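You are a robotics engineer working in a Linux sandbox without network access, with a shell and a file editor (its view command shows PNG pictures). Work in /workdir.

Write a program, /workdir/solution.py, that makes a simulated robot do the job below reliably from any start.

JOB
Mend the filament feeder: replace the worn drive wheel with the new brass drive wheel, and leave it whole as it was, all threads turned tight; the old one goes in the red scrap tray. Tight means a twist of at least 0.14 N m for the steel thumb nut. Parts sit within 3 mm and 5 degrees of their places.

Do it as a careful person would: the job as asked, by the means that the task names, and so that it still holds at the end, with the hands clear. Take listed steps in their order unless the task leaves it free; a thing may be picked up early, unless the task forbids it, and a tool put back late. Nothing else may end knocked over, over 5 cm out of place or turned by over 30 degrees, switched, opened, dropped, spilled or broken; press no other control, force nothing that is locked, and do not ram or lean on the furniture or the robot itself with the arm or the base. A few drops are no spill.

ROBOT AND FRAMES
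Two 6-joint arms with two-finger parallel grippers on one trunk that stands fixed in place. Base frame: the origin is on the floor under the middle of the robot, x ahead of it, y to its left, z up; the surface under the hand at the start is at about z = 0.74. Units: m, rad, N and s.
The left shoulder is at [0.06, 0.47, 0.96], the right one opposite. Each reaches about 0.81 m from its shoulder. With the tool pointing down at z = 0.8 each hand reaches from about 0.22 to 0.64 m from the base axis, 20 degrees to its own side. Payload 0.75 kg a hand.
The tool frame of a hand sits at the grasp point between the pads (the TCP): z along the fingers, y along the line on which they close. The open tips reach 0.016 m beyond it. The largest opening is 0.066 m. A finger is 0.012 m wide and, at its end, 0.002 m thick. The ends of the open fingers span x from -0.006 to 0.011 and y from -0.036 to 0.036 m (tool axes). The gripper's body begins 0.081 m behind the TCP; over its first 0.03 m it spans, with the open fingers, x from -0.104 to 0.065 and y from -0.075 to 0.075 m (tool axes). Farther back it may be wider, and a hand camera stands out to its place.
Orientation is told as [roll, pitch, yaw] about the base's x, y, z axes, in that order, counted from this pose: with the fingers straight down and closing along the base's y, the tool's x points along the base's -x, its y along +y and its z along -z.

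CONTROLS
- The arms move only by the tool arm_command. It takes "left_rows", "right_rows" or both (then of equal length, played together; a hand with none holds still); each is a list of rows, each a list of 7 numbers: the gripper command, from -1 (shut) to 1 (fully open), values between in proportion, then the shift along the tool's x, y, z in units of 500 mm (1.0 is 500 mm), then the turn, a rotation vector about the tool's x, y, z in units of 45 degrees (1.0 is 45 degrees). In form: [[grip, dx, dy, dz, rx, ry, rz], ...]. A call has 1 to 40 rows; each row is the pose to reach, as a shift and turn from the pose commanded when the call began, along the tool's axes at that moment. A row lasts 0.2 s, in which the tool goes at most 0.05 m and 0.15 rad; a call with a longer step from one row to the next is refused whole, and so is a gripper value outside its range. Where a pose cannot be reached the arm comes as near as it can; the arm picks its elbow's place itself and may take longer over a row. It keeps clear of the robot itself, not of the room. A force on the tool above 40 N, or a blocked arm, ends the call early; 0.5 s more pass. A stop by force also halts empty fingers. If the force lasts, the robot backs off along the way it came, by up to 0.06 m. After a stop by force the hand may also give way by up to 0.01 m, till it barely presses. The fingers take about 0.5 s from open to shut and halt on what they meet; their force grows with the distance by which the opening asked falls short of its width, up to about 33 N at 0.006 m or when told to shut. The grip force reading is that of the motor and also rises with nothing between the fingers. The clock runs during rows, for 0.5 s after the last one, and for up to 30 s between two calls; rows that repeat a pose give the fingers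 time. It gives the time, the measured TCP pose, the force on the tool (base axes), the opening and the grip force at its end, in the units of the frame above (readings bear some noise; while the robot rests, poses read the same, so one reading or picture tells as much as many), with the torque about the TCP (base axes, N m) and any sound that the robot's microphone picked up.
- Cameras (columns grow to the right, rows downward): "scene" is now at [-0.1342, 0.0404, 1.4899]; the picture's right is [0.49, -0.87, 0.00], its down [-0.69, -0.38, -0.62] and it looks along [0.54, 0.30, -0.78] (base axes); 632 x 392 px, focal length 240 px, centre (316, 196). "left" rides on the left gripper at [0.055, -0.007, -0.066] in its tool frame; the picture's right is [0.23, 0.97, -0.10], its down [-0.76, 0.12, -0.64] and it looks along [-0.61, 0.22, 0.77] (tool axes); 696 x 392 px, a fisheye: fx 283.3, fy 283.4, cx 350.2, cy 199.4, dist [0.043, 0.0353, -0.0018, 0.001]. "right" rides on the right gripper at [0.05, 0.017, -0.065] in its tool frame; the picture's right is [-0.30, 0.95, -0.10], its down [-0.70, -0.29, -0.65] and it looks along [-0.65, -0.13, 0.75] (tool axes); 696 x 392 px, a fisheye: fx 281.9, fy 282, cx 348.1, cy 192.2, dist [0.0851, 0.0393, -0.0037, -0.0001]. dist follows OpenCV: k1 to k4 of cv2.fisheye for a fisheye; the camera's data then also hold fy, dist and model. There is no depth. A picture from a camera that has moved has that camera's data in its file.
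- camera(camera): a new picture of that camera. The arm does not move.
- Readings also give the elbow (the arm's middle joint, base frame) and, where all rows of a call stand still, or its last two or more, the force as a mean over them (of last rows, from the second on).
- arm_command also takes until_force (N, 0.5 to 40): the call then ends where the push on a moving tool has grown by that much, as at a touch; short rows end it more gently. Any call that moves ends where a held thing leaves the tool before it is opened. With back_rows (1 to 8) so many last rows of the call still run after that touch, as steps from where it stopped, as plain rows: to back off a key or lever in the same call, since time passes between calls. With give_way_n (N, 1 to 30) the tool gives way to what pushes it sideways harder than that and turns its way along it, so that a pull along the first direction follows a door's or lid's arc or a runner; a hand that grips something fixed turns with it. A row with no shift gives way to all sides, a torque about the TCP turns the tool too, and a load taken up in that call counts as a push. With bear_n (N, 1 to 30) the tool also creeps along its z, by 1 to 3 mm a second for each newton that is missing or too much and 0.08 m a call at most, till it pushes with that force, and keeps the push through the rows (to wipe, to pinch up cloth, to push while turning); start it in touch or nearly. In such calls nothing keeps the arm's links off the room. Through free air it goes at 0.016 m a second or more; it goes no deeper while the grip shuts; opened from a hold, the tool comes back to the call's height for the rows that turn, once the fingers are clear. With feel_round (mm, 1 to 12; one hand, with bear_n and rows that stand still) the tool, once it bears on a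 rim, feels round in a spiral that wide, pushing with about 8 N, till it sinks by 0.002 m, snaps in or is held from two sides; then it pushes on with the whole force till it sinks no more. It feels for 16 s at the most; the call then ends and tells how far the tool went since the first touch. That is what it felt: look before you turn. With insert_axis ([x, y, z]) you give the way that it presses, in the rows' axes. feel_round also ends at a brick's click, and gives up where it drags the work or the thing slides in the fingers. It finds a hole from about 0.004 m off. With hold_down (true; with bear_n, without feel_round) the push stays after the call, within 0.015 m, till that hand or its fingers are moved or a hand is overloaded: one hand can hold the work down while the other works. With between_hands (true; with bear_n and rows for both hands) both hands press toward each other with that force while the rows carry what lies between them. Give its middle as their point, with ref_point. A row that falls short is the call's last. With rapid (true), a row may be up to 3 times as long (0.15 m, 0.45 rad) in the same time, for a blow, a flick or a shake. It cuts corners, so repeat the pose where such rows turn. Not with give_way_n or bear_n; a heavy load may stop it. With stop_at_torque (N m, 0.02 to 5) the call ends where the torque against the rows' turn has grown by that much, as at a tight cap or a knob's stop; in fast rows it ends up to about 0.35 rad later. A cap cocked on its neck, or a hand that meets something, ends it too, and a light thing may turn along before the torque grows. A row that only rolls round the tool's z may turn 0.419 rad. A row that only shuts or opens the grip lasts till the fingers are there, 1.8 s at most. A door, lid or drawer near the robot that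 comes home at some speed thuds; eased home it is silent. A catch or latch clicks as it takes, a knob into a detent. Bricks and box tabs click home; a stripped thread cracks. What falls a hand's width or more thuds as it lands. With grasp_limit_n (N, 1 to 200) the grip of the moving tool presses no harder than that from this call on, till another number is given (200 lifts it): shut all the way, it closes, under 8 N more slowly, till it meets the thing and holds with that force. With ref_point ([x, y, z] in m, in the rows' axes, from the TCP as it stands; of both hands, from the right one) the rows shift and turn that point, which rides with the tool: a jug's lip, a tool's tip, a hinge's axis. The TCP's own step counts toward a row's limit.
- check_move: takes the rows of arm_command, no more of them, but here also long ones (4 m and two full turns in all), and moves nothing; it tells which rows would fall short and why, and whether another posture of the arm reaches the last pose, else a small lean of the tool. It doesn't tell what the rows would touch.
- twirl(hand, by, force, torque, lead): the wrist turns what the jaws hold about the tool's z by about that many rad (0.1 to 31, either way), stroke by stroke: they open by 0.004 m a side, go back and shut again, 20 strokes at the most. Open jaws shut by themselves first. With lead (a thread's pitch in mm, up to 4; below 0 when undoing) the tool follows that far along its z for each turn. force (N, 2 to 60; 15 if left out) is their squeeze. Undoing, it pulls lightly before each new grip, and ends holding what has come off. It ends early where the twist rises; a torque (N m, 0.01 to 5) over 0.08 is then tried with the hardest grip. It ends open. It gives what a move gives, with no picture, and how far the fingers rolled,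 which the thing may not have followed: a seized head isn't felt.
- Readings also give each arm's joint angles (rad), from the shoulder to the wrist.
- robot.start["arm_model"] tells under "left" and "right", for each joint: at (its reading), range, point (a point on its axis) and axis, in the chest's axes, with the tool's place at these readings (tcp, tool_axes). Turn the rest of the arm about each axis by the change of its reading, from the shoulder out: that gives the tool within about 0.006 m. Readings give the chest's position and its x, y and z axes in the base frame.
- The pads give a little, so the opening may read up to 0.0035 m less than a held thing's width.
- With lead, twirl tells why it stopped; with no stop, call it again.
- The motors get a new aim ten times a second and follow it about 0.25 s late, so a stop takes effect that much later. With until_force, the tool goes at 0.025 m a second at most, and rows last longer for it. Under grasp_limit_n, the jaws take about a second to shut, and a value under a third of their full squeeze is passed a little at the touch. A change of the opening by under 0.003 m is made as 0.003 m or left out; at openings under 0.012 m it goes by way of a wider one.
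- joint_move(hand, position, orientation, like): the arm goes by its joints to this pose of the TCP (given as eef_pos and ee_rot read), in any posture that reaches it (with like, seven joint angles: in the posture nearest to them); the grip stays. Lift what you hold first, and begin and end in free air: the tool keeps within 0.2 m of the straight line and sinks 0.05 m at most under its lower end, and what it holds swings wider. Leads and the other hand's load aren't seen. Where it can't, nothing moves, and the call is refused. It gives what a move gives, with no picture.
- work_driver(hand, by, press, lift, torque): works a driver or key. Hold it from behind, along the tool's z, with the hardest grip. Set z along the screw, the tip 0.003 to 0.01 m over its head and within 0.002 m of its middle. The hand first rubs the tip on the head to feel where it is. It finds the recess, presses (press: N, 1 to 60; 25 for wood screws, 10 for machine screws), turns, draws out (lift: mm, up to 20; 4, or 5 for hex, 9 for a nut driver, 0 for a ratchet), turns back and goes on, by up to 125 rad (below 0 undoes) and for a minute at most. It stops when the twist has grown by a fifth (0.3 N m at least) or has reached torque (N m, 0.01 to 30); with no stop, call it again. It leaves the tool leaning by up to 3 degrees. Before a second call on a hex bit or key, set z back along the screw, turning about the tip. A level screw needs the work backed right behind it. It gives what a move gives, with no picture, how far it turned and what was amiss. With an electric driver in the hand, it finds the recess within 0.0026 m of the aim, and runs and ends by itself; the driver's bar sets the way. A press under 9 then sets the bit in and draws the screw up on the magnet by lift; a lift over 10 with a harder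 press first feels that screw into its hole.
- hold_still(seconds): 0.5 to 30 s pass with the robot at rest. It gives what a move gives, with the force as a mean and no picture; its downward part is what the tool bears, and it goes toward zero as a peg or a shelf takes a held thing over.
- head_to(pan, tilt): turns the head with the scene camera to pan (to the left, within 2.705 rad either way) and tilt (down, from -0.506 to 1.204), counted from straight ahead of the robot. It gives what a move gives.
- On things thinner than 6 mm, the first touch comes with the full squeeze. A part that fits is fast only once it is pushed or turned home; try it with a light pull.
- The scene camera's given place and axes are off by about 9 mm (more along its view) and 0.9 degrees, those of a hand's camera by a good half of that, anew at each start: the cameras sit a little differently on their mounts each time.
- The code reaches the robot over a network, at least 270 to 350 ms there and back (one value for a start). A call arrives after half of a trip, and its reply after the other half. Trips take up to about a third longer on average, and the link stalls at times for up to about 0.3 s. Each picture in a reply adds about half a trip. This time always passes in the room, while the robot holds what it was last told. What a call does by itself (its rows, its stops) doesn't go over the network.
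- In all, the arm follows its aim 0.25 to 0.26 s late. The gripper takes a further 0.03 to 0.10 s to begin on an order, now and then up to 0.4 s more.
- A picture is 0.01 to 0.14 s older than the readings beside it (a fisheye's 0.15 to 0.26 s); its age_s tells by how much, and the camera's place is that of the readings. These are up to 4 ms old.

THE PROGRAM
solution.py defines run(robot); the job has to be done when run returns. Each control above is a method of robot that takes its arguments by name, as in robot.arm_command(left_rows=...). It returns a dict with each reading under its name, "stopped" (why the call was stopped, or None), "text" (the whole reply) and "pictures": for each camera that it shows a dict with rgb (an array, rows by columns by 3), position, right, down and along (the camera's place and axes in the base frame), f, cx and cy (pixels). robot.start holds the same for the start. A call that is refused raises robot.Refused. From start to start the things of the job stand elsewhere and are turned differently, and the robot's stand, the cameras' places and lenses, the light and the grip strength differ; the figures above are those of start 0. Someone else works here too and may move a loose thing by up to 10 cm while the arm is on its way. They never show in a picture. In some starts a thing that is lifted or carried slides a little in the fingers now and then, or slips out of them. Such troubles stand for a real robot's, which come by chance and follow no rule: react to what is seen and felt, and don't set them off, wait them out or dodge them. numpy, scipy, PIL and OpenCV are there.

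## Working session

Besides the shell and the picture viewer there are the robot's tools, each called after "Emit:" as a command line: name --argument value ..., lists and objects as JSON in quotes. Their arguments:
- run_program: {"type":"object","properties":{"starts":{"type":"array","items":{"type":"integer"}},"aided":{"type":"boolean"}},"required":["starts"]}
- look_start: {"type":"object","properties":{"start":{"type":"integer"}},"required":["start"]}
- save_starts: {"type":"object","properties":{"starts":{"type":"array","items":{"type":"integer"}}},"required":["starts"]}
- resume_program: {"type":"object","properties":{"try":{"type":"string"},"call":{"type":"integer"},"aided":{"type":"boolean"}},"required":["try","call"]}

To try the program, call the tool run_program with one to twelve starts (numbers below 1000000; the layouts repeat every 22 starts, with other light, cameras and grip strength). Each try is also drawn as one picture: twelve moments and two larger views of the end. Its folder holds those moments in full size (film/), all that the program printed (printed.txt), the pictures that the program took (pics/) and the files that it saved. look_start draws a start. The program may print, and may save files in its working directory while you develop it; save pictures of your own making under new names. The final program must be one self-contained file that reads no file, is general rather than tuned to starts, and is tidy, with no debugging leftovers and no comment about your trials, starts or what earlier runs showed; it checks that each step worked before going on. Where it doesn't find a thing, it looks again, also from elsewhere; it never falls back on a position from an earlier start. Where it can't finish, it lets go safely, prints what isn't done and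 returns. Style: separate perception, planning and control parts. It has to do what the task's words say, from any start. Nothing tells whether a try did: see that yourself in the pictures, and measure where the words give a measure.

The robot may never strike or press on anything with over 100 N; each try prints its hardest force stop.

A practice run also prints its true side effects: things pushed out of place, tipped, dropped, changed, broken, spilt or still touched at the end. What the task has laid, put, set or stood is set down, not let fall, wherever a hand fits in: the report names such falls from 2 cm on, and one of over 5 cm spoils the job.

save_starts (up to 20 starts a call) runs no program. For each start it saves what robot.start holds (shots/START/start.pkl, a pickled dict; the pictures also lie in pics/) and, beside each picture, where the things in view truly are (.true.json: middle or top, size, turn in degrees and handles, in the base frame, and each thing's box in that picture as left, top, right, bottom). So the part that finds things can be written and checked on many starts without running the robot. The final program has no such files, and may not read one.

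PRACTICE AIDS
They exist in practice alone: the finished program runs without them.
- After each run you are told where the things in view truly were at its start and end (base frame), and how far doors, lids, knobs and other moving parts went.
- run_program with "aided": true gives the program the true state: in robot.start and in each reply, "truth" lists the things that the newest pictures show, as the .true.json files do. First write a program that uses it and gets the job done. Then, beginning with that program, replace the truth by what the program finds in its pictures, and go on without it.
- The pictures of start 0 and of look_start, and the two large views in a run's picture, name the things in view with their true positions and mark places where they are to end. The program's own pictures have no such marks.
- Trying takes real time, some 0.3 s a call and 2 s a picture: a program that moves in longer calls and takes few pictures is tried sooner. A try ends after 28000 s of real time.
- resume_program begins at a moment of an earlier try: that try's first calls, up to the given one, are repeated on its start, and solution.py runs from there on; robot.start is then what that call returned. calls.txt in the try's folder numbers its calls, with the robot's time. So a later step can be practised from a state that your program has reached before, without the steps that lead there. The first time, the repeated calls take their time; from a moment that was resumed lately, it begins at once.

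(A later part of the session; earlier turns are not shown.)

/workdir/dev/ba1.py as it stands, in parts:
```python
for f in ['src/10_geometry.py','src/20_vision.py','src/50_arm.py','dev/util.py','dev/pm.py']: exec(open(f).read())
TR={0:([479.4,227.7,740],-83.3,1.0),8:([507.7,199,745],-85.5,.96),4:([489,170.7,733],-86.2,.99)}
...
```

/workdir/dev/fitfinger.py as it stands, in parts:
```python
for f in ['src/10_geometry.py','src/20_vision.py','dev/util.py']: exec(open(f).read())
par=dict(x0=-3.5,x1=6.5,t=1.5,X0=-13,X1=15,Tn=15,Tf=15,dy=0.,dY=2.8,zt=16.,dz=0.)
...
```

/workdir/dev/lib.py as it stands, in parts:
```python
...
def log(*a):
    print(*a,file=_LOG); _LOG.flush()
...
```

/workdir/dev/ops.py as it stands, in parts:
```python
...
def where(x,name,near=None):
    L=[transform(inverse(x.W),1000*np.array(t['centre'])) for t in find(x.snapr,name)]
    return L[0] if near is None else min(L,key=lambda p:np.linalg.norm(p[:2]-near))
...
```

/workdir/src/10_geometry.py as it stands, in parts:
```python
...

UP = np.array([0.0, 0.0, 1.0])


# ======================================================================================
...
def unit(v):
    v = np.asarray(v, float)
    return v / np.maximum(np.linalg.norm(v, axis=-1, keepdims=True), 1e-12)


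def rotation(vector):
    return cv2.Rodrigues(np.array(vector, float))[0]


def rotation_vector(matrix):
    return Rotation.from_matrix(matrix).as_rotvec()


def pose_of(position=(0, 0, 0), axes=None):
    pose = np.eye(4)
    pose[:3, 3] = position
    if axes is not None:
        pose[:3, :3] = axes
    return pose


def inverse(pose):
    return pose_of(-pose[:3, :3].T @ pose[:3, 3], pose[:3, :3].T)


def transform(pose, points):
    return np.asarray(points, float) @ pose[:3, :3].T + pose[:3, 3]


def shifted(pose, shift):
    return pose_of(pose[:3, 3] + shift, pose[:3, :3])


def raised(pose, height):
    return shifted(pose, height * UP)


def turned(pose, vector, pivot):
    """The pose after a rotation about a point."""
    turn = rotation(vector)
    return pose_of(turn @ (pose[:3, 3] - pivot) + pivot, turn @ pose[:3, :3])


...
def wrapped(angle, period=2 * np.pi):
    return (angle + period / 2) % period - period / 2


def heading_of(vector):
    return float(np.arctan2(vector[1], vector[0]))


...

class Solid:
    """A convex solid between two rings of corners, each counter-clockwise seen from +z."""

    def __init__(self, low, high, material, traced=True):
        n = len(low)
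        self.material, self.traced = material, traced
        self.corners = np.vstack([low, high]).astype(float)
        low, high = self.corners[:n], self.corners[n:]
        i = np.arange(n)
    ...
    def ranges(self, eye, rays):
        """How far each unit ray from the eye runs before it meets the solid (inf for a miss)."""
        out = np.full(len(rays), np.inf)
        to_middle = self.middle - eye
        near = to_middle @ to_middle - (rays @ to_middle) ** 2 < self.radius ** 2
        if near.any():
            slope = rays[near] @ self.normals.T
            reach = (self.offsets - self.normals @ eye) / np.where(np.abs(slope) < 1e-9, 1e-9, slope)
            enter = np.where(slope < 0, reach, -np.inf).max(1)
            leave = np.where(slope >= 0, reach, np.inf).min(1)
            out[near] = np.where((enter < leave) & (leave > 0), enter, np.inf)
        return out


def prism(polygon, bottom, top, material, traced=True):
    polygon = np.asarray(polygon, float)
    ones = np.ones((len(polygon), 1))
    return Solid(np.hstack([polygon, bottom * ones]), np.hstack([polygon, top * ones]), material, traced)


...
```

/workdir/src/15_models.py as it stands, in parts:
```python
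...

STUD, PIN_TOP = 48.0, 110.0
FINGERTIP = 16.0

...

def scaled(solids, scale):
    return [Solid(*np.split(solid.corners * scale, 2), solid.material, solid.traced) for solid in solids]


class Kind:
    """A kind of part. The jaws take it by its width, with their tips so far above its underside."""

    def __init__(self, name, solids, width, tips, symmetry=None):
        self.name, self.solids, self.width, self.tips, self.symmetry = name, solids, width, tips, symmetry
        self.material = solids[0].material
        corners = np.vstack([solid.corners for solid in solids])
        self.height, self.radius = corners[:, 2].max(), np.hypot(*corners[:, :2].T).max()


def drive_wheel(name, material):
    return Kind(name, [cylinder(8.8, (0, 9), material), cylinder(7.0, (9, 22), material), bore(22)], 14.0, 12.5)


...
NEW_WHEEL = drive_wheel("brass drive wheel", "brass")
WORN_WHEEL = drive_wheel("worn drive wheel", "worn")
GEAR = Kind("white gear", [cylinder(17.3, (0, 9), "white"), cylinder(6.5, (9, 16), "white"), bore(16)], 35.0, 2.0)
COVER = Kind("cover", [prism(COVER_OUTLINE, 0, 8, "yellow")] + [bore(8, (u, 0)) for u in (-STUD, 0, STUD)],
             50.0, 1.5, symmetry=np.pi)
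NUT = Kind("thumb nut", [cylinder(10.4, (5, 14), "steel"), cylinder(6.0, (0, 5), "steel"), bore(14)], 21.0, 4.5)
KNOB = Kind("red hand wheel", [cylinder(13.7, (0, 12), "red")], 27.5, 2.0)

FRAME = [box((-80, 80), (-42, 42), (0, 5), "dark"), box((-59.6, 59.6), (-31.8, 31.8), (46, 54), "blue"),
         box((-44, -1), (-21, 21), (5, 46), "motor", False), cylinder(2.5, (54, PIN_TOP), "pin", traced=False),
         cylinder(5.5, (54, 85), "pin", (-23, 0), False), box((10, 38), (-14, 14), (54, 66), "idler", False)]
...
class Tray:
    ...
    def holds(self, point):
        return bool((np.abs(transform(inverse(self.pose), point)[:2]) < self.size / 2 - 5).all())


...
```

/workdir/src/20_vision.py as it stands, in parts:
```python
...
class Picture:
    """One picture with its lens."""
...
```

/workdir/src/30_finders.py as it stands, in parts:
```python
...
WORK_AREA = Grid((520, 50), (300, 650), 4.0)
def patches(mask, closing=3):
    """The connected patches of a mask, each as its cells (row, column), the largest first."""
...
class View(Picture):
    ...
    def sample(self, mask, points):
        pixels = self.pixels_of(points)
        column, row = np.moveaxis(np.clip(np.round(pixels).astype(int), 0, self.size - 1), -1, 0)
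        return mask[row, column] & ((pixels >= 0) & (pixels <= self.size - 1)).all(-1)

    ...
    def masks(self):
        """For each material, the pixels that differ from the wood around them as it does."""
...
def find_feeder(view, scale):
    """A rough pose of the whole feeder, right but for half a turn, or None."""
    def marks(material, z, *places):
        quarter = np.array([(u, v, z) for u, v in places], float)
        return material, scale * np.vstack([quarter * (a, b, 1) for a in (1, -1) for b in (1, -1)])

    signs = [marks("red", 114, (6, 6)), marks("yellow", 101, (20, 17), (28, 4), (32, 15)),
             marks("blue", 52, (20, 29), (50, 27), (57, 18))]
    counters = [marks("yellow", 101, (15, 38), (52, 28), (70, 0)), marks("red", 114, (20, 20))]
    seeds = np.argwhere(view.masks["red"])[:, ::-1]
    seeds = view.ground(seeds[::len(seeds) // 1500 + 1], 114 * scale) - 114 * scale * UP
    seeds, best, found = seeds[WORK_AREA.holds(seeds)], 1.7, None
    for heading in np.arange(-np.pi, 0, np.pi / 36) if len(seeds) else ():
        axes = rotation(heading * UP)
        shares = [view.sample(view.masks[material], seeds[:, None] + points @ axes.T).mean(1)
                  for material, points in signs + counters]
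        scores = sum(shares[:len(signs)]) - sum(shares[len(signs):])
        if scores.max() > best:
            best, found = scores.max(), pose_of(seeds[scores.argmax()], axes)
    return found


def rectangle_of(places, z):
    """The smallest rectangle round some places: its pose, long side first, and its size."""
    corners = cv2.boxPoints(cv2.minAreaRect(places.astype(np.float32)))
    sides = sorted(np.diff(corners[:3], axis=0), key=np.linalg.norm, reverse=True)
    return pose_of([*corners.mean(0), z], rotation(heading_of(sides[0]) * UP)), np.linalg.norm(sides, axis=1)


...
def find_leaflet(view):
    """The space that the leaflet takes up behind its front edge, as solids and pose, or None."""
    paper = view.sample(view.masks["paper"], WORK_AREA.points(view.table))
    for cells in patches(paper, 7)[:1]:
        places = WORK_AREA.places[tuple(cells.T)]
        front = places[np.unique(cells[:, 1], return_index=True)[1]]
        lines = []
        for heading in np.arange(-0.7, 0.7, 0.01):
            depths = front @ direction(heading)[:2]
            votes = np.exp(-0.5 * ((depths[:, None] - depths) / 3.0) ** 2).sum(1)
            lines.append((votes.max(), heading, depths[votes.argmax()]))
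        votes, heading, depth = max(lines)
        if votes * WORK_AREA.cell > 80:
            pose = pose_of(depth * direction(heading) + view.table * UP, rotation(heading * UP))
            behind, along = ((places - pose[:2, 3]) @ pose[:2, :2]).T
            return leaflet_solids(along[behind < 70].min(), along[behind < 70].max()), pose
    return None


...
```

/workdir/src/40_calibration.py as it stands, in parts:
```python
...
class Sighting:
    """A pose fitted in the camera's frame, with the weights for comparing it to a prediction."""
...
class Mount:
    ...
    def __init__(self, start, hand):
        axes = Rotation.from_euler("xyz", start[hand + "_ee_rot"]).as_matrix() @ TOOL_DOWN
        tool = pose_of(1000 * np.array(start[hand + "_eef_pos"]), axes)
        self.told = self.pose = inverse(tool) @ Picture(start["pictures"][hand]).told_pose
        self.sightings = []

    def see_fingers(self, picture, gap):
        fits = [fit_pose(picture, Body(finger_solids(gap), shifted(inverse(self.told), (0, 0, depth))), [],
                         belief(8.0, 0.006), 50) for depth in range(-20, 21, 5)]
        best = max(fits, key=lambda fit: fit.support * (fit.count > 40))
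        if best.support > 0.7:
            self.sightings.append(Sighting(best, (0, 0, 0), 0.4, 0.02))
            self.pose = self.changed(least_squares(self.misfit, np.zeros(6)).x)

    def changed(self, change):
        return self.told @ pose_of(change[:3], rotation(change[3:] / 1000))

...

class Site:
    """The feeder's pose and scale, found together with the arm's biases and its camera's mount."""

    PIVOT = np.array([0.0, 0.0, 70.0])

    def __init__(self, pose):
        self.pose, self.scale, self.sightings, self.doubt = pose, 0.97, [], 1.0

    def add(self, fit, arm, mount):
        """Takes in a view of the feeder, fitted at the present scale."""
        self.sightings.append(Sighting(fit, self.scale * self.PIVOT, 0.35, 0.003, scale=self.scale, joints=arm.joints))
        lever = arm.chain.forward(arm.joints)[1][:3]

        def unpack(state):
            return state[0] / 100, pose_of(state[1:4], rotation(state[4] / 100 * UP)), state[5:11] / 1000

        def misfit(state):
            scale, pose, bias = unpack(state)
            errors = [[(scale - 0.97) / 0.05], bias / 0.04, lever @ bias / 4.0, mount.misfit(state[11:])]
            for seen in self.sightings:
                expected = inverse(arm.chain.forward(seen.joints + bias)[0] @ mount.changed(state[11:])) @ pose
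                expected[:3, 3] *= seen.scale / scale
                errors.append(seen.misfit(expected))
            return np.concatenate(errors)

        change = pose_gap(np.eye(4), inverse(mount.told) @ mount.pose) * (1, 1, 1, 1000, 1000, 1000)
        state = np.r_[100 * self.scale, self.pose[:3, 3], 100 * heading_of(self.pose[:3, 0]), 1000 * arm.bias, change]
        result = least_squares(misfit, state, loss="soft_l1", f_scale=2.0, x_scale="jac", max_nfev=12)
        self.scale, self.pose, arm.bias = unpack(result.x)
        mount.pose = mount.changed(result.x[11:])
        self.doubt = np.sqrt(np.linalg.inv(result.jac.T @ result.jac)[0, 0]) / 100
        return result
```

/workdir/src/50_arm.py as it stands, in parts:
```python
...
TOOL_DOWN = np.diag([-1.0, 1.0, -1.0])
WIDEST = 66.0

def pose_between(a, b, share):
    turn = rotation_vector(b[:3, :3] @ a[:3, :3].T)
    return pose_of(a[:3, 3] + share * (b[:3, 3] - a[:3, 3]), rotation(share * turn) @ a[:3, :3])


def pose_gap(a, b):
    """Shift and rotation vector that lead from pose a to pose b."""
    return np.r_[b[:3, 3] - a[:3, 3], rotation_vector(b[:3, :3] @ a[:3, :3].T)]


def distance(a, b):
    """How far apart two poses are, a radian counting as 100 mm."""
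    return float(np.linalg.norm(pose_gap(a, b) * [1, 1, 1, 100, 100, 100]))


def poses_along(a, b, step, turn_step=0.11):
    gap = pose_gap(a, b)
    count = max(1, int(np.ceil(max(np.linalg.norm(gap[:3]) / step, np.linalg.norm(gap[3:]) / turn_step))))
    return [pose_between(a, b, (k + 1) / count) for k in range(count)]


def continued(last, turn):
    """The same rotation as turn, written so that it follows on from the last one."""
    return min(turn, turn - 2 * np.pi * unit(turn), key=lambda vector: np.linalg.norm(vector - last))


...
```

```bash
cd /workdir; python3 - <<'E'
import re
s=open('src/50_arm.py').read()
helpers=s[s.index('def pose_between'):s.index('def continued')]
g=open('src/10_geometry.py').read()
g=g.replace('class Solid:',helpers+'class Solid:').replace('UP = np.array([0.0, 0.0, 1.0])\n','UP = np.array([0.0, 0.0, 1.0])\nTOOL_DOWN = np.diag([-1.0, 1.0, -1.0])\n')
g=g.replace('''        return out


def prism''','''        return out

    def distances(self, points):
        """At least so far is each point from the solid; negative inside it."""
        return (points @ self.normals.T - self.offsets).max(1)


def prism''')
open('src/10_geometry.py','w').write(g)
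m=open('src/15_models.py').read()
m=m.replace('FINGERTIP = 16.0','FINGERTIP, WIDEST = 16.0, 66.0')
m=m.replace('''    """A kind of part. The jaws take it by its width, with their tips so far above its underside."""

    def __init__(self, name, solids, width, tips, symmetry=None):
        self.name, self.solids, self.width, self.tips, self.symmetry = name, solids, width, tips, symmetry
        self.material = solids[0].material
''','''    """A kind of part. The jaws take it by its width at its waist, and no lower than its hem."""

    def __init__(self, name, solids, width, waist, hem=1.5, is_round=True):
        self.name, self.solids, self.width, self.waist, self.hem = name, solids, width, waist, hem
        self.is_round, self.material = is_round, solids[0].material
''')
m=m.replace('14.0, 12.5)','14.0, 16.0, 10.5)').replace('35.0, 2.0)','35.0, 5.5)').replace('50.0, 1.5, symmetry=np.pi)','50.0, 5.5, is_round=False)').replace('21.0, 4.5)','21.0, 8.0)').replace('27.5, 2.0)','27.5, 6.0)')
m=m.replace('''def scaled(solids, scale):
    return [Solid(*np.split(solid.corners * scale, 2), solid.material, solid.traced) for solid in solids]
''','''def scaled(solids, scale, shift=(0, 0, 0), traced=True):
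    return [Solid(*np.split((solid.corners + shift) * scale, 2), solid.material, solid.traced and traced)
            for solid in solids]
''')
open('src/15_models.py','w').write(m)
f=open('src/30_finders.py').read()
f=f.replace('for cells in patches(paper, 7)[:1]:','for cells in patches(paper, 7)[:3]:')
old=f[f.index('    seeds, best, found = seeds'):f.index('def rectangle_of')]
f=f.replace(old,'''    seeds, headings, scores = seeds[WORK_AREA.holds(seeds)], np.arange(0, np.pi, np.pi / 36), []
    if not len(seeds):
        return None
    for heading in headings:
        shares = [view.sample(view.masks[material], seeds[:, None] + points @ rotation(heading * UP).T).mean(1)
                  for material, points in signs + counters]
        scores.append(sum(shares[:len(signs)]) - sum(shares[len(signs):]))
    if np.max(scores) < 1.7:
        return None
    turns, places = np.nonzero(scores > np.max(scores) - 0.12)
    heading = np.angle(-np.exp(2j * headings[turns]).sum()) / 2 - np.pi / 2
    return pose_of(seeds[places].mean(0), rotation(heading * UP))


''')
open('src/30_finders.py','w').write(f)
c=open('src/40_calibration.py').read()
c=c[:c.index('class Site:')]+'''class Site:
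    """The feeder's pose and scale, found together with the errors of an arm and of its camera's mount."""

    PIVOT = np.array([0.0, 0.0, 70.0])
    BIAS_SPREAD = np.array([15, 15, 15, 60, 60, 60.0])

    def __init__(self, pose):
        self.pose, self.scale, self.sightings = pose, USUAL_SCALE, {}

    def add(self, fit, arm, mount, fixed):
        """Takes in a view of the feeder. If the feeder is held fixed, only the arm learns from it."""
        sightings = self.sightings.setdefault(arm.hand, [])
        sightings.append(Sighting(fit, self.scale * self.PIVOT, 0.35, 0.003, scale=self.scale, joints=arm.joints))
        before = np.r_[100 * self.scale, self.pose[:3, 3], 100 * heading_of(self.pose[:3, 0])]
        as_read = arm.chain.forward(sightings[0].joints)[0][:3, 3]

        def misfit(state):
            site, bias, offset, change = np.split(state, [5, 11, 14])
            tools = [shifted(arm.chain.forward(seen.joints + bias / 1000)[0], offset) for seen in sightings]
            errors = [(site - before) / 0.02 if fixed else [(site[0] - 100 * USUAL_SCALE) / 5],
                      bias / self.BIAS_SPREAD, (tools[0][:3, 3] - as_read) / 5, mount.misfit(change)]
            feeder, camera = pose_of(site[1:4], rotation(site[4] / 100 * UP)), mount.changed(change)
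            for seen, tool in zip(sightings, tools):
                expected = inverse(tool @ camera) @ feeder
                expected[:3, 3] *= 100 * seen.scale / site[0]
                errors.append(seen.misfit(expected))
            return np.concatenate(errors)

        state = np.r_[before, 1000 * arm.bias, arm.offset, mount.change]
        state = least_squares(misfit, state, loss="soft_l1", f_scale=2.0, x_scale="jac", max_nfev=12).x
        site, bias, arm.offset, mount.change = np.split(state, [5, 11, 14])
        arm.bias = bias / 1000
        if not fixed:
            self.scale, self.pose = site[0] / 100, pose_of(site[1:4], rotation(site[4] / 100 * UP))
        log('  site', arm.hand, 'k %.3f' % self.scale, site[1:].round(1), 'b', bias.round(), 'M', mount.change.round(1), 'res', misfit(state)[-6:].round(1), 'sup %.2f' % fit.support)  #dev
'''
c=c.replace('''        self.told = self.pose = inverse(tool) @ Picture(start["pictures"][hand]).told_pose
        self.sightings = []
''','''        self.told = inverse(tool) @ Picture(start["pictures"][hand]).told_pose
        self.change, self.sightings = np.zeros(6), []

    @property
    def pose(self):
        return self.changed(self.change)
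''').replace('self.pose = self.changed(least_squares(self.misfit, np.zeros(6)).x)','self.change = least_squares(self.misfit, self.change).x')
open('src/40_calibration.py','w').write(c)
m=open('src/15_models.py').read().replace('STUD, PIN_TOP = 48.0, 110.0','USUAL_SCALE, USUAL_TABLE = 0.97, 740.0\nSTUD, PIN_TOP = 48.0, 110.0'); open('src/15_models.py','w').write(m)
E
git init -q . 2>/dev/null; printf 'runs\nshots\nstart0\npics\n' > .gitignore; git add -A >/dev/null; git -c user.name=me -c user.email=me@x commit -qm "finders" ; mv src/50_arm.py dev/old_arm.py
cat > src/50_bench.py <<'E'


# ======================================================================================
# Planning: what is where, what an arm reaches, how a hand takes a part and gets to it.
# ======================================================================================

class Part:
    """A part with its seat on the feeder. Its place is "feeder", "table", "tray", "hand" or "lost"."""

    def __init__(self, kind, pin, height, place="feeder"):
        self.kind, self.seat, self.place = kind, np.array([pin, 0.0, height]), place
        self.rise = 0.0
        self.pose = None


class Bench:
    """What is known of the things on the table."""

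    def __init__(self):
        self.site = self.tray = self.leaflet = self.room = None
        self.knob, self.cover, self.gear = Part(KNOB, 0, 102), Part(COVER, 0, 93), Part(GEAR, 0, 76)
        self.nuts = [Part(NUT, -STUD, 101), Part(NUT, STUD, 101)]
        self.worn, self.new = Part(WORN_WHEEL, 0, 54), Part(NEW_WHEEL, 0, 54, "lost")
        self.parts = [self.knob, *self.nuts, self.cover, self.gear, self.worn, self.new]
        self.taken_spots = []

    @property
    def scale(self):
        return self.site.scale if self.site else USUAL_SCALE

    @property
    def table(self):
        return self.site.pose[2, 3] if self.site else USUAL_TABLE

    def solids_of(self, part):
        return scaled(part.kind.solids, self.scale)

    def seat_of(self, part, feeder=None):
        return (self.site.pose if feeder is None else feeder) @ pose_of(self.scale * part.seat)

    def feeder_solids(self, without=None):
        solids = scaled(FRAME, self.scale)
        for part in self.parts:
            if part.place == "feeder" and part is not without:
                solids += scaled(part.kind.solids, self.scale, part.seat + part.rise / self.scale * UP,
                                 traced=part.seat[2] >= self.cover.seat[2])
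        return solids

    def things(self, without=None):
        """Everything on the table, as pairs of solids and pose."""
        things = [(self.solids_of(part), part.pose) for part in self.parts
                  if part.place in ("table", "tray") and part is not without]
        things += [(self.feeder_solids(without), self.site.pose)] if self.site else []
        things += [(self.tray.solids, self.tray.pose)] if self.tray else []
        return things + ([self.leaflet] if self.leaflet else [])

    def free_spots(self, part, near):
        """Places on the bare table with room for the part and the fingers, the nearest first."""
        places = WORK_AREA.points(self.table)[::4, ::4][self.room[::4, ::4] > part.kind.radius + 38]
        others = [(other.pose[:3, 3], other.kind.radius) for other in self.parts
                  if other.place == "table" and other is not part]
        others += [(self.tray.pose[:3, 3], 55)] if self.tray else []
        for middle, radius in others + self.taken_spots:
            places = places[np.linalg.norm((places - middle)[:, :2], axis=1) > radius + part.kind.radius + 40]
        return places[np.argsort(np.linalg.norm((places - near)[:, :2], axis=1))]


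class Room:
    """Tells how much room a hand has among things, beyond a margin that grows away from its fingertips."""

    def __init__(self, things, table, points):
        self.things, self.table, self.points = things, table, points
        self.margins = 1.0 + np.minimum(0.07 * np.maximum(FINGERTIP - points[:, 2], 0), 7.0)

    def at(self, tool):
        """The room to the things, and the room to the table."""
        points, least = transform(tool, self.points), 40.0
        for solids, pose in self.things:
            local = transform(inverse(pose), points)
            for solid in solids:
                near = ((local - solid.middle) ** 2).sum(1) < (solid.radius + least + 8) ** 2
                if near.any():
                    least = min(least, (solid.distances(local[near]) - self.margins[near]).min())
        return least, (points[:, 2] - self.table - self.margins).min()


class Chain:
    """The kinematics of one arm."""

    def __init__(self, start, hand):
        model = start["arm_model"][hand]
        chest = pose_of(1000 * np.array(start["chest position"]), np.array(start["chest axes"]).T)
        self.used = [i for i, axis in enumerate(model["axis"]) if np.linalg.norm(axis) > 0.5]
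        self.zero = np.array(model["at"])[self.used]
        self.limits = np.array(model["range"])[self.used]
        self.points = transform(chest, 1000 * np.array(model["point"])[self.used])
        self.axes = unit(np.array(model["axis"])[self.used] @ chest[:3, :3].T)
        self.tool = chest @ pose_of(1000 * np.array(model["tcp"]),
                                    Rotation.from_matrix(np.array(model["tool_axes"]).T).as_matrix())
        self.shoulder = self.points[1]
        self.span = np.linalg.norm(self.points[2] - self.shoulder) + np.linalg.norm(self.points[4] - self.points[2])
        self.wrist = transform(inverse(self.tool), self.points[4])
        self.roll_sense = np.sign(self.axes[5] @ self.tool[:3, 2])

    def forward(self, joints):
        """The tool's pose and its Jacobian."""
        turn, shift, axes, points = np.eye(3), np.zeros(3), [], []
        for axis, point, angle in zip(self.axes, self.points, joints - self.zero):
            axes.append(turn @ axis)
            points.append(turn @ point + shift)
            turn = turn @ rotation(axis * angle)
            shift = points[-1] - turn @ point
        pose = pose_of(shift, turn) @ self.tool
        return pose, np.vstack([np.cross(axes, pose[:3, 3] - np.array(points)).T, np.array(axes).T])

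    def rough(self, pose):
        """Joint angles not far from a pose, with the elbow up and the wrist not turned over."""
        bearing = heading_of(transform(pose, self.wrist) - self.shoulder)
        twist = wrapped(heading_of(pose[:3, 1]) - np.pi / 2 - bearing)
        return np.array([bearing * np.sign(self.axes[0, 2]), 0.4, 1.1, 0.0, 1.6, -twist * self.roll_sense])

    def solve(self, pose, joints):
        """The joint angles, in the posture of the given ones, that come nearest to the pose."""
        scale = np.array([1, 1, 1, 200, 200, 200.0])
        for _ in range(40):
            now, jacobian = self.forward(joints)
            rows, error = jacobian * scale[:, None], pose_gap(now, pose) * scale
            step = np.linalg.solve(rows.T @ rows + 4.0 * np.eye(6), rows.T @ error)
            joints = np.clip(joints + step * min(1, 0.3 / max(np.abs(step).max(), 1e-9)), *self.limits.T)
            if np.abs(step).max() < 1e-5:
                break
        return joints


PAD = np.array([1.5, 0.0, FINGERTIP - 4])
PITCHES = (0.0, 0.05, -0.05, 0.1, -0.1, 0.15, -0.15, 0.22, -0.22, 0.3, -0.3, 0.4, -0.4, 0.5, -0.5, 0.58, -0.58, 0.66)
HEADINGS = np.arange(-12, 12) * np.pi / 12


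def tool_axes(heading, pitch=0.0):
    """The fingers close level, across the heading, and point down and by the pitch ahead."""
    return rotation(heading * UP) @ rotation((0, -pitch, 0)) @ TOOL_DOWN


def leaned_into_reach(arm, pose, pivot, spare=0.0):
    """The pose, leaned about a point toward the shoulder as far as the arm needs to reach it."""
    axis = unit(np.cross(UP, arm.shoulder - pivot))
    for lean in np.arange(0, 1.0, 0.005):
        if arm.slack(turned(pose, lean * axis, pivot)) >= spare:
            return turned(pose, lean * axis, pivot)
    return None


def viewpoint(arm, target, heading, distance):
    """A pose from which the hand's camera sees a point well clear of the fingers, or None."""
    axes = tool_axes(heading)
    pose = pose_of(target - axes @ (min(0.0, 28 - 0.36 * distance), 0, distance), axes)
    pose = leaned_into_reach(arm, pose, target, 4.0)
    return pose if pose is not None and arm.reaches(pose) else None


class Grasp:
    """How a hand holds an upright part: the tool's pose in the part's frame."""

    def __init__(self, kind, scale, heading, pitch):
        axes = tool_axes(heading, pitch)
        drop = max(-axes[2] @ ((x, 0, FINGERTIP) - PAD) for x in (-2, 8))
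        self.pitch, self.cost = pitch, 0.0
        self.tool = pose_of(max(scale * kind.waist, scale * kind.hem + drop) * UP - axes @ PAD, axes)


def opening_for(kind, scale):
    return min(WIDEST, scale * kind.width + 13)


def best_grasp(arm, room, kind, scale, pose, lift, pitches=PITCHES, headings=None):
    """The easiest way to hold a part at a pose and to lift it from there, or None."""
    if headings is None:
        headings = HEADINGS if kind.is_round else (0.0, np.pi)
    options, best = [], None
    for heading in headings:
        for pitch in pitches:
            grasp = Grasp(kind, scale, heading, pitch)
            tool = pose @ grasp.tool
            slack, roll = min(arm.slack(tool), arm.slack(raised(tool, lift))), abs(arm.chain.rough(tool)[5])
            grasp.cost = 25 * abs(pitch) + 0.5 * roll ** 2 + 0.1 * max(0.0, 10 - slack)
            if slack >= 0 and roll < 2.8:
                options.append(grasp)
    for grasp in sorted(options, key=lambda option: option.cost):
        if best and grasp.cost >= best.cost:
            break
        tool = pose @ grasp.tool
        beside, below = room.at(tool)
        if min(beside, below) >= -0.3:
            beside = min([beside] + [room.at(raised(tool, height))[0] for height in (lift / 2, lift)])
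            grasp.cost += 0.08 * max(0.0, 10 - beside) ** 2
            if beside >= -0.3 and (best is None or grasp.cost < best.cost) and arm.reaches(tool):
                best = grasp
    return best


def joint_leg(arm, first, last):
    """Joint angles, one set to a row, for a move that starts and ends gently."""
    reach = np.linalg.norm(arm.pose_at(first)[:3, 3] - arm.pose_at(last)[:3, 3])
    count = int(max(reach / 26, np.abs(last - first).max() / 0.085, np.sqrt(reach) / 3)) + 1
    return [first + (last - first) * np.sin(np.pi / 2 * (row + 1) / count) ** 2 for row in range(count)]


def route(arm, room, goal):
    """The lowest way to a pose that keeps clear of things, as joint angles."""
    start, last = arm.pose, arm.joints_for(goal)
    wanted = np.minimum(np.minimum(room.at(start), room.at(goal)) - 1.5, (14, 30))
    best, low = (-np.inf, None), min(start[2, 3], goal[2, 3])
    for level in np.arange(low, room.table + 300, 20.0).tolist() or [low]:
        stops = [arm.joints]
        for end in (start, goal):
            if level > end[2, 3] + 3:
                top = raised(end, level - end[2, 3])
                leaned = leaned_into_reach(arm, top, transform(top, PAD))
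                stops.append(arm.joints_for(top if leaned is None else leaned))
        path = [joints for first, second in zip(stops, stops[1:] + [last]) for joints in joint_leg(arm, first, second)]
        spare = min((room.at(arm.pose_at(joints)) - wanted).min() for joints in path)
        if spare > best[0] + 1:
            best = (spare, path)
        if spare >= 0:
            return path
    return best[1]
E
cat > src/60_arm.py <<'E'


# ======================================================================================
# Control: one arm.
# ======================================================================================

class Mishap(Exception):
    """A step did not work out; it may be tried again."""


def continued(last, turn):
    """The same rotation as turn, written so that it follows on from the last one."""
    return min(turn, turn - 2 * np.pi * unit(turn), key=lambda vector: np.linalg.norm(vector - last))


def rolls(pose, angle, step=0.4):
    """Poses that roll the tool about its own axis."""
    count = max(1, int(np.ceil(abs(angle) / step)))
    return [pose @ pose_of(axes=rotation(angle * (row + 1) / count * UP)) for row in range(count)]


class Arm:
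    """Moves one arm so that its tool, not just its command, gets where it is wanted.

    Each joint truly stands off its reading by a bias. Its weight makes it sag from its command, and
    friction makes it trail by a play either way. The arm learns both and leads the command by them.
    """

    PLAY = np.array([5.5, 13.0, 7.5, 2.0, 1.5, 4.5]) / 1000
    FINE_JOINTS = [1, 3, 4, 5]
    UNUSED_SPAN = 4.0

    def __init__(self, robot, hand):
        self.robot, self.hand = robot, hand
        self.chain = Chain(robot.start, hand)
        self.bias, self.offset = np.zeros(6), np.zeros(3)
        self.sag = np.array([0.0, -15.0, -11.0, 0.0, 0.0, 0.0]) / 1000
        self.play = self.PLAY.copy()
        self.opening, self.heard, self.aim_known = WIDEST, "", False
        self.take(robot.start)
        self.aim = self.chain.forward(self.joints + self.sag)[0]

    def take(self, reply):
        """Keeps the readings of a reply."""
        def reading(name):
            return np.array(reply[f"{self.hand}_{name}"], float)

        joints = reading("joint angles")[self.chain.used]
        pose, jacobian = self.chain.forward(joints)
        rows, error = jacobian[:3], 1000 * reading("eef_pos") - pose[:3, 3]
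        self.joints = joints + rows.T @ np.linalg.solve(rows @ rows.T + 400.0 ** 2 * np.eye(3), error)
        self.gap = 1000 * float(reading("finger_gap"))
        self.force, self.torque = reading("ft_force"), reading("wrist_torque")
        self.stopped = reply.get("stopped")
        self.heard += "".join(line for line in reply.get("text", "").splitlines() if line.startswith("heard"))
        took(self, reply)  #dev

    def pose_at(self, joints):
        return shifted(self.chain.forward(joints + self.bias)[0], self.offset)

    @property
    def pose(self):
        return self.pose_at(self.joints)

    @property
    def shoulder(self):
        return self.chain.shoulder + self.offset

    @property
    def roll(self):
        return self.joints[5] * self.chain.roll_sense

    def joints_for(self, pose, near=None):
        pose = shifted(pose, -self.offset)
        return self.chain.solve(pose, self.chain.rough(pose) if near is None else near + self.bias) - self.bias

    def slack(self, pose):
        """How much farther the wrist could reach than this pose needs."""
        return self.chain.span - self.UNUSED_SPAN - np.linalg.norm(transform(pose, self.chain.wrist) - self.shoulder)

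    def reaches(self, pose):
        joints = self.joints_for(pose)
        inside = (joints > self.chain.limits[:, 0] + 0.08) & (joints < self.chain.limits[:, 1] - 0.08)
        return bool(inside.all()) and distance(self.pose_at(joints), pose) < 1.0

    def send(self, aims, openings=None, **options):
        """Plays the aims as rows, in as many calls as they need. Tells whether all of them were played."""
        openings = [self.opening] * len(aims) if openings is None else openings
        for first in range(0, len(aims), 40):
            part, rows, turn = aims[first:first + 40], [], np.zeros(3)
            for aim, self.opening in zip(part, openings[first:]):
                local = inverse(self.aim) @ aim
                turn = continued(turn, rotation_vector(local[:3, :3]))
                rows.append(np.r_[2 * self.opening / WIDEST - 1, local[:3, 3] / 500, turn * 4 / np.pi].tolist())
            self.take(self.robot.arm_command(**{self.hand + "_rows": rows}, **options))
            self.aim = part[-1]
            if self.stopped:
                self.aim, self.aim_known = self.chain.forward(self.joints + self.sag)[0], False
                return False
        return True

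    def jump(self, joints):
        """Goes by the joints through free air; this also fixes where the command stands."""
        like = np.zeros(7)
        like[self.chain.used] = joints + self.sag
        aim = self.chain.forward(joints + self.sag)[0]
        angles = Rotation.from_matrix(aim[:3, :3] @ TOOL_DOWN).as_euler("xyz")
        self.take(self.robot.joint_move(hand=self.hand, position=(aim[:3, 3] / 1000).tolist(),
                                        orientation=angles.tolist(), like=like.tolist()))
        log('  jump', self.hand, ((self.joints - joints) * 1000).round())  #dev
        self.aim, self.aim_known = aim, not self.stopped

    def drive(self, path, free=True):
        """Leads the joints along a path; after one in free air they rest in the middle of their play."""
        before = last = self.joints
        way, aims = np.zeros(6), [self.aim]
        for joints in path:
            moving = np.abs(joints - last) > 9e-4
            way = np.where(moving, np.sign(joints - last), way)
            last = np.where(moving, joints, last)
            aims += poses_along(aims[-1], self.chain.forward(last + self.sag + way * self.play)[0], 48.0, 0.145)
        if free:
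            aims += [aims[-1]] * 2 + [self.chain.forward(last + self.sag)[0]]
        if not self.send(aims[1:]):
            raise Mishap(f"a move was stopped ({self.stopped})")
        if free and self.aim_known:
            short = np.clip(last - self.joints, -0.008, 0.008) * ((way != 0) | (np.abs(self.joints - before) > 0.002))
            self.sag += 0.3 * short
            self.play = np.clip(self.play + 0.1 * way * short, 0.5 * self.PLAY, 1.6 * self.PLAY)

    def slide(self, pose, step, free=False):
        """A straight move, by a step to the row."""
        path = [self.joints]
        for between in poses_along(self.pose, pose, step, 0.06):
            path.append(self.joints_for(between, path[-1]))
        self.drive(path[1:], free)

    def trimmed(self, shift, twist, point):
        """Joints that shift a point of the tool a little, using the joints with the finest effect."""
        pose, jacobian = self.chain.forward(self.joints + self.bias)
        lever = pose[:3, :3] @ point
        rows = np.vstack([jacobian[:3] + np.cross(jacobian[3:].T, lever).T, 100 * jacobian[5]])[:, self.FINE_JOINTS]
        joints = self.joints.copy()
        joints[self.FINE_JOINTS] += np.linalg.solve(rows.T @ rows + 400 * np.eye(4), rows.T @ np.r_[shift, 100 * twist])
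        return joints

    def settle(self, pose, across=0.8, height=1.0, twist=0.03, point=PAD, tries=6):
        """Moves in free air, and corrects until a point of the tool is within tolerance."""
        for attempt in range(tries + 1):
            shift = transform(pose, point) - transform(self.pose, point)
            turn = pose_gap(self.pose, pose)[3:]
            askew = np.hypot(*turn[:2]) > 0.02
            there = np.hypot(*shift[:2]) < across and abs(shift[2]) < height and abs(turn[2]) < twist and not askew
            if there or attempt == tries:
                log('  settle', attempt, there, shift.round(1), (turn * 1000).round())  #dev
                return there
            if askew or np.linalg.norm(shift[:2]) > 2.5 or abs(shift[2]) > 5:
                self.slide(pose, 6.0, free=True)
            else:
                shift[2] *= abs(shift[2]) > 0.7 * height
                self.drive([self.trimmed(shift, turn[2] * (abs(turn[2]) > 0.4 * twist), point)])

    def push(self, shift):
        """Shifts the command alone, which changes the force on what the tool touches."""
        if not self.send(poses_along(self.aim, shifted(self.aim, shift), 3.0)):
            raise Mishap(f"a push was stopped ({self.stopped})")

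    def relax(self):
        """Sets the command in the middle of the play, where the tool presses on nothing."""
        self.send(poses_along(self.aim, self.chain.forward(self.joints + self.sag)[0], 10.0))

    def grip(self, opening):
        self.opening = opening
        self.send([self.aim] * 2)
E
```

```text
bash: git: command not found
bash: git: command not found
```

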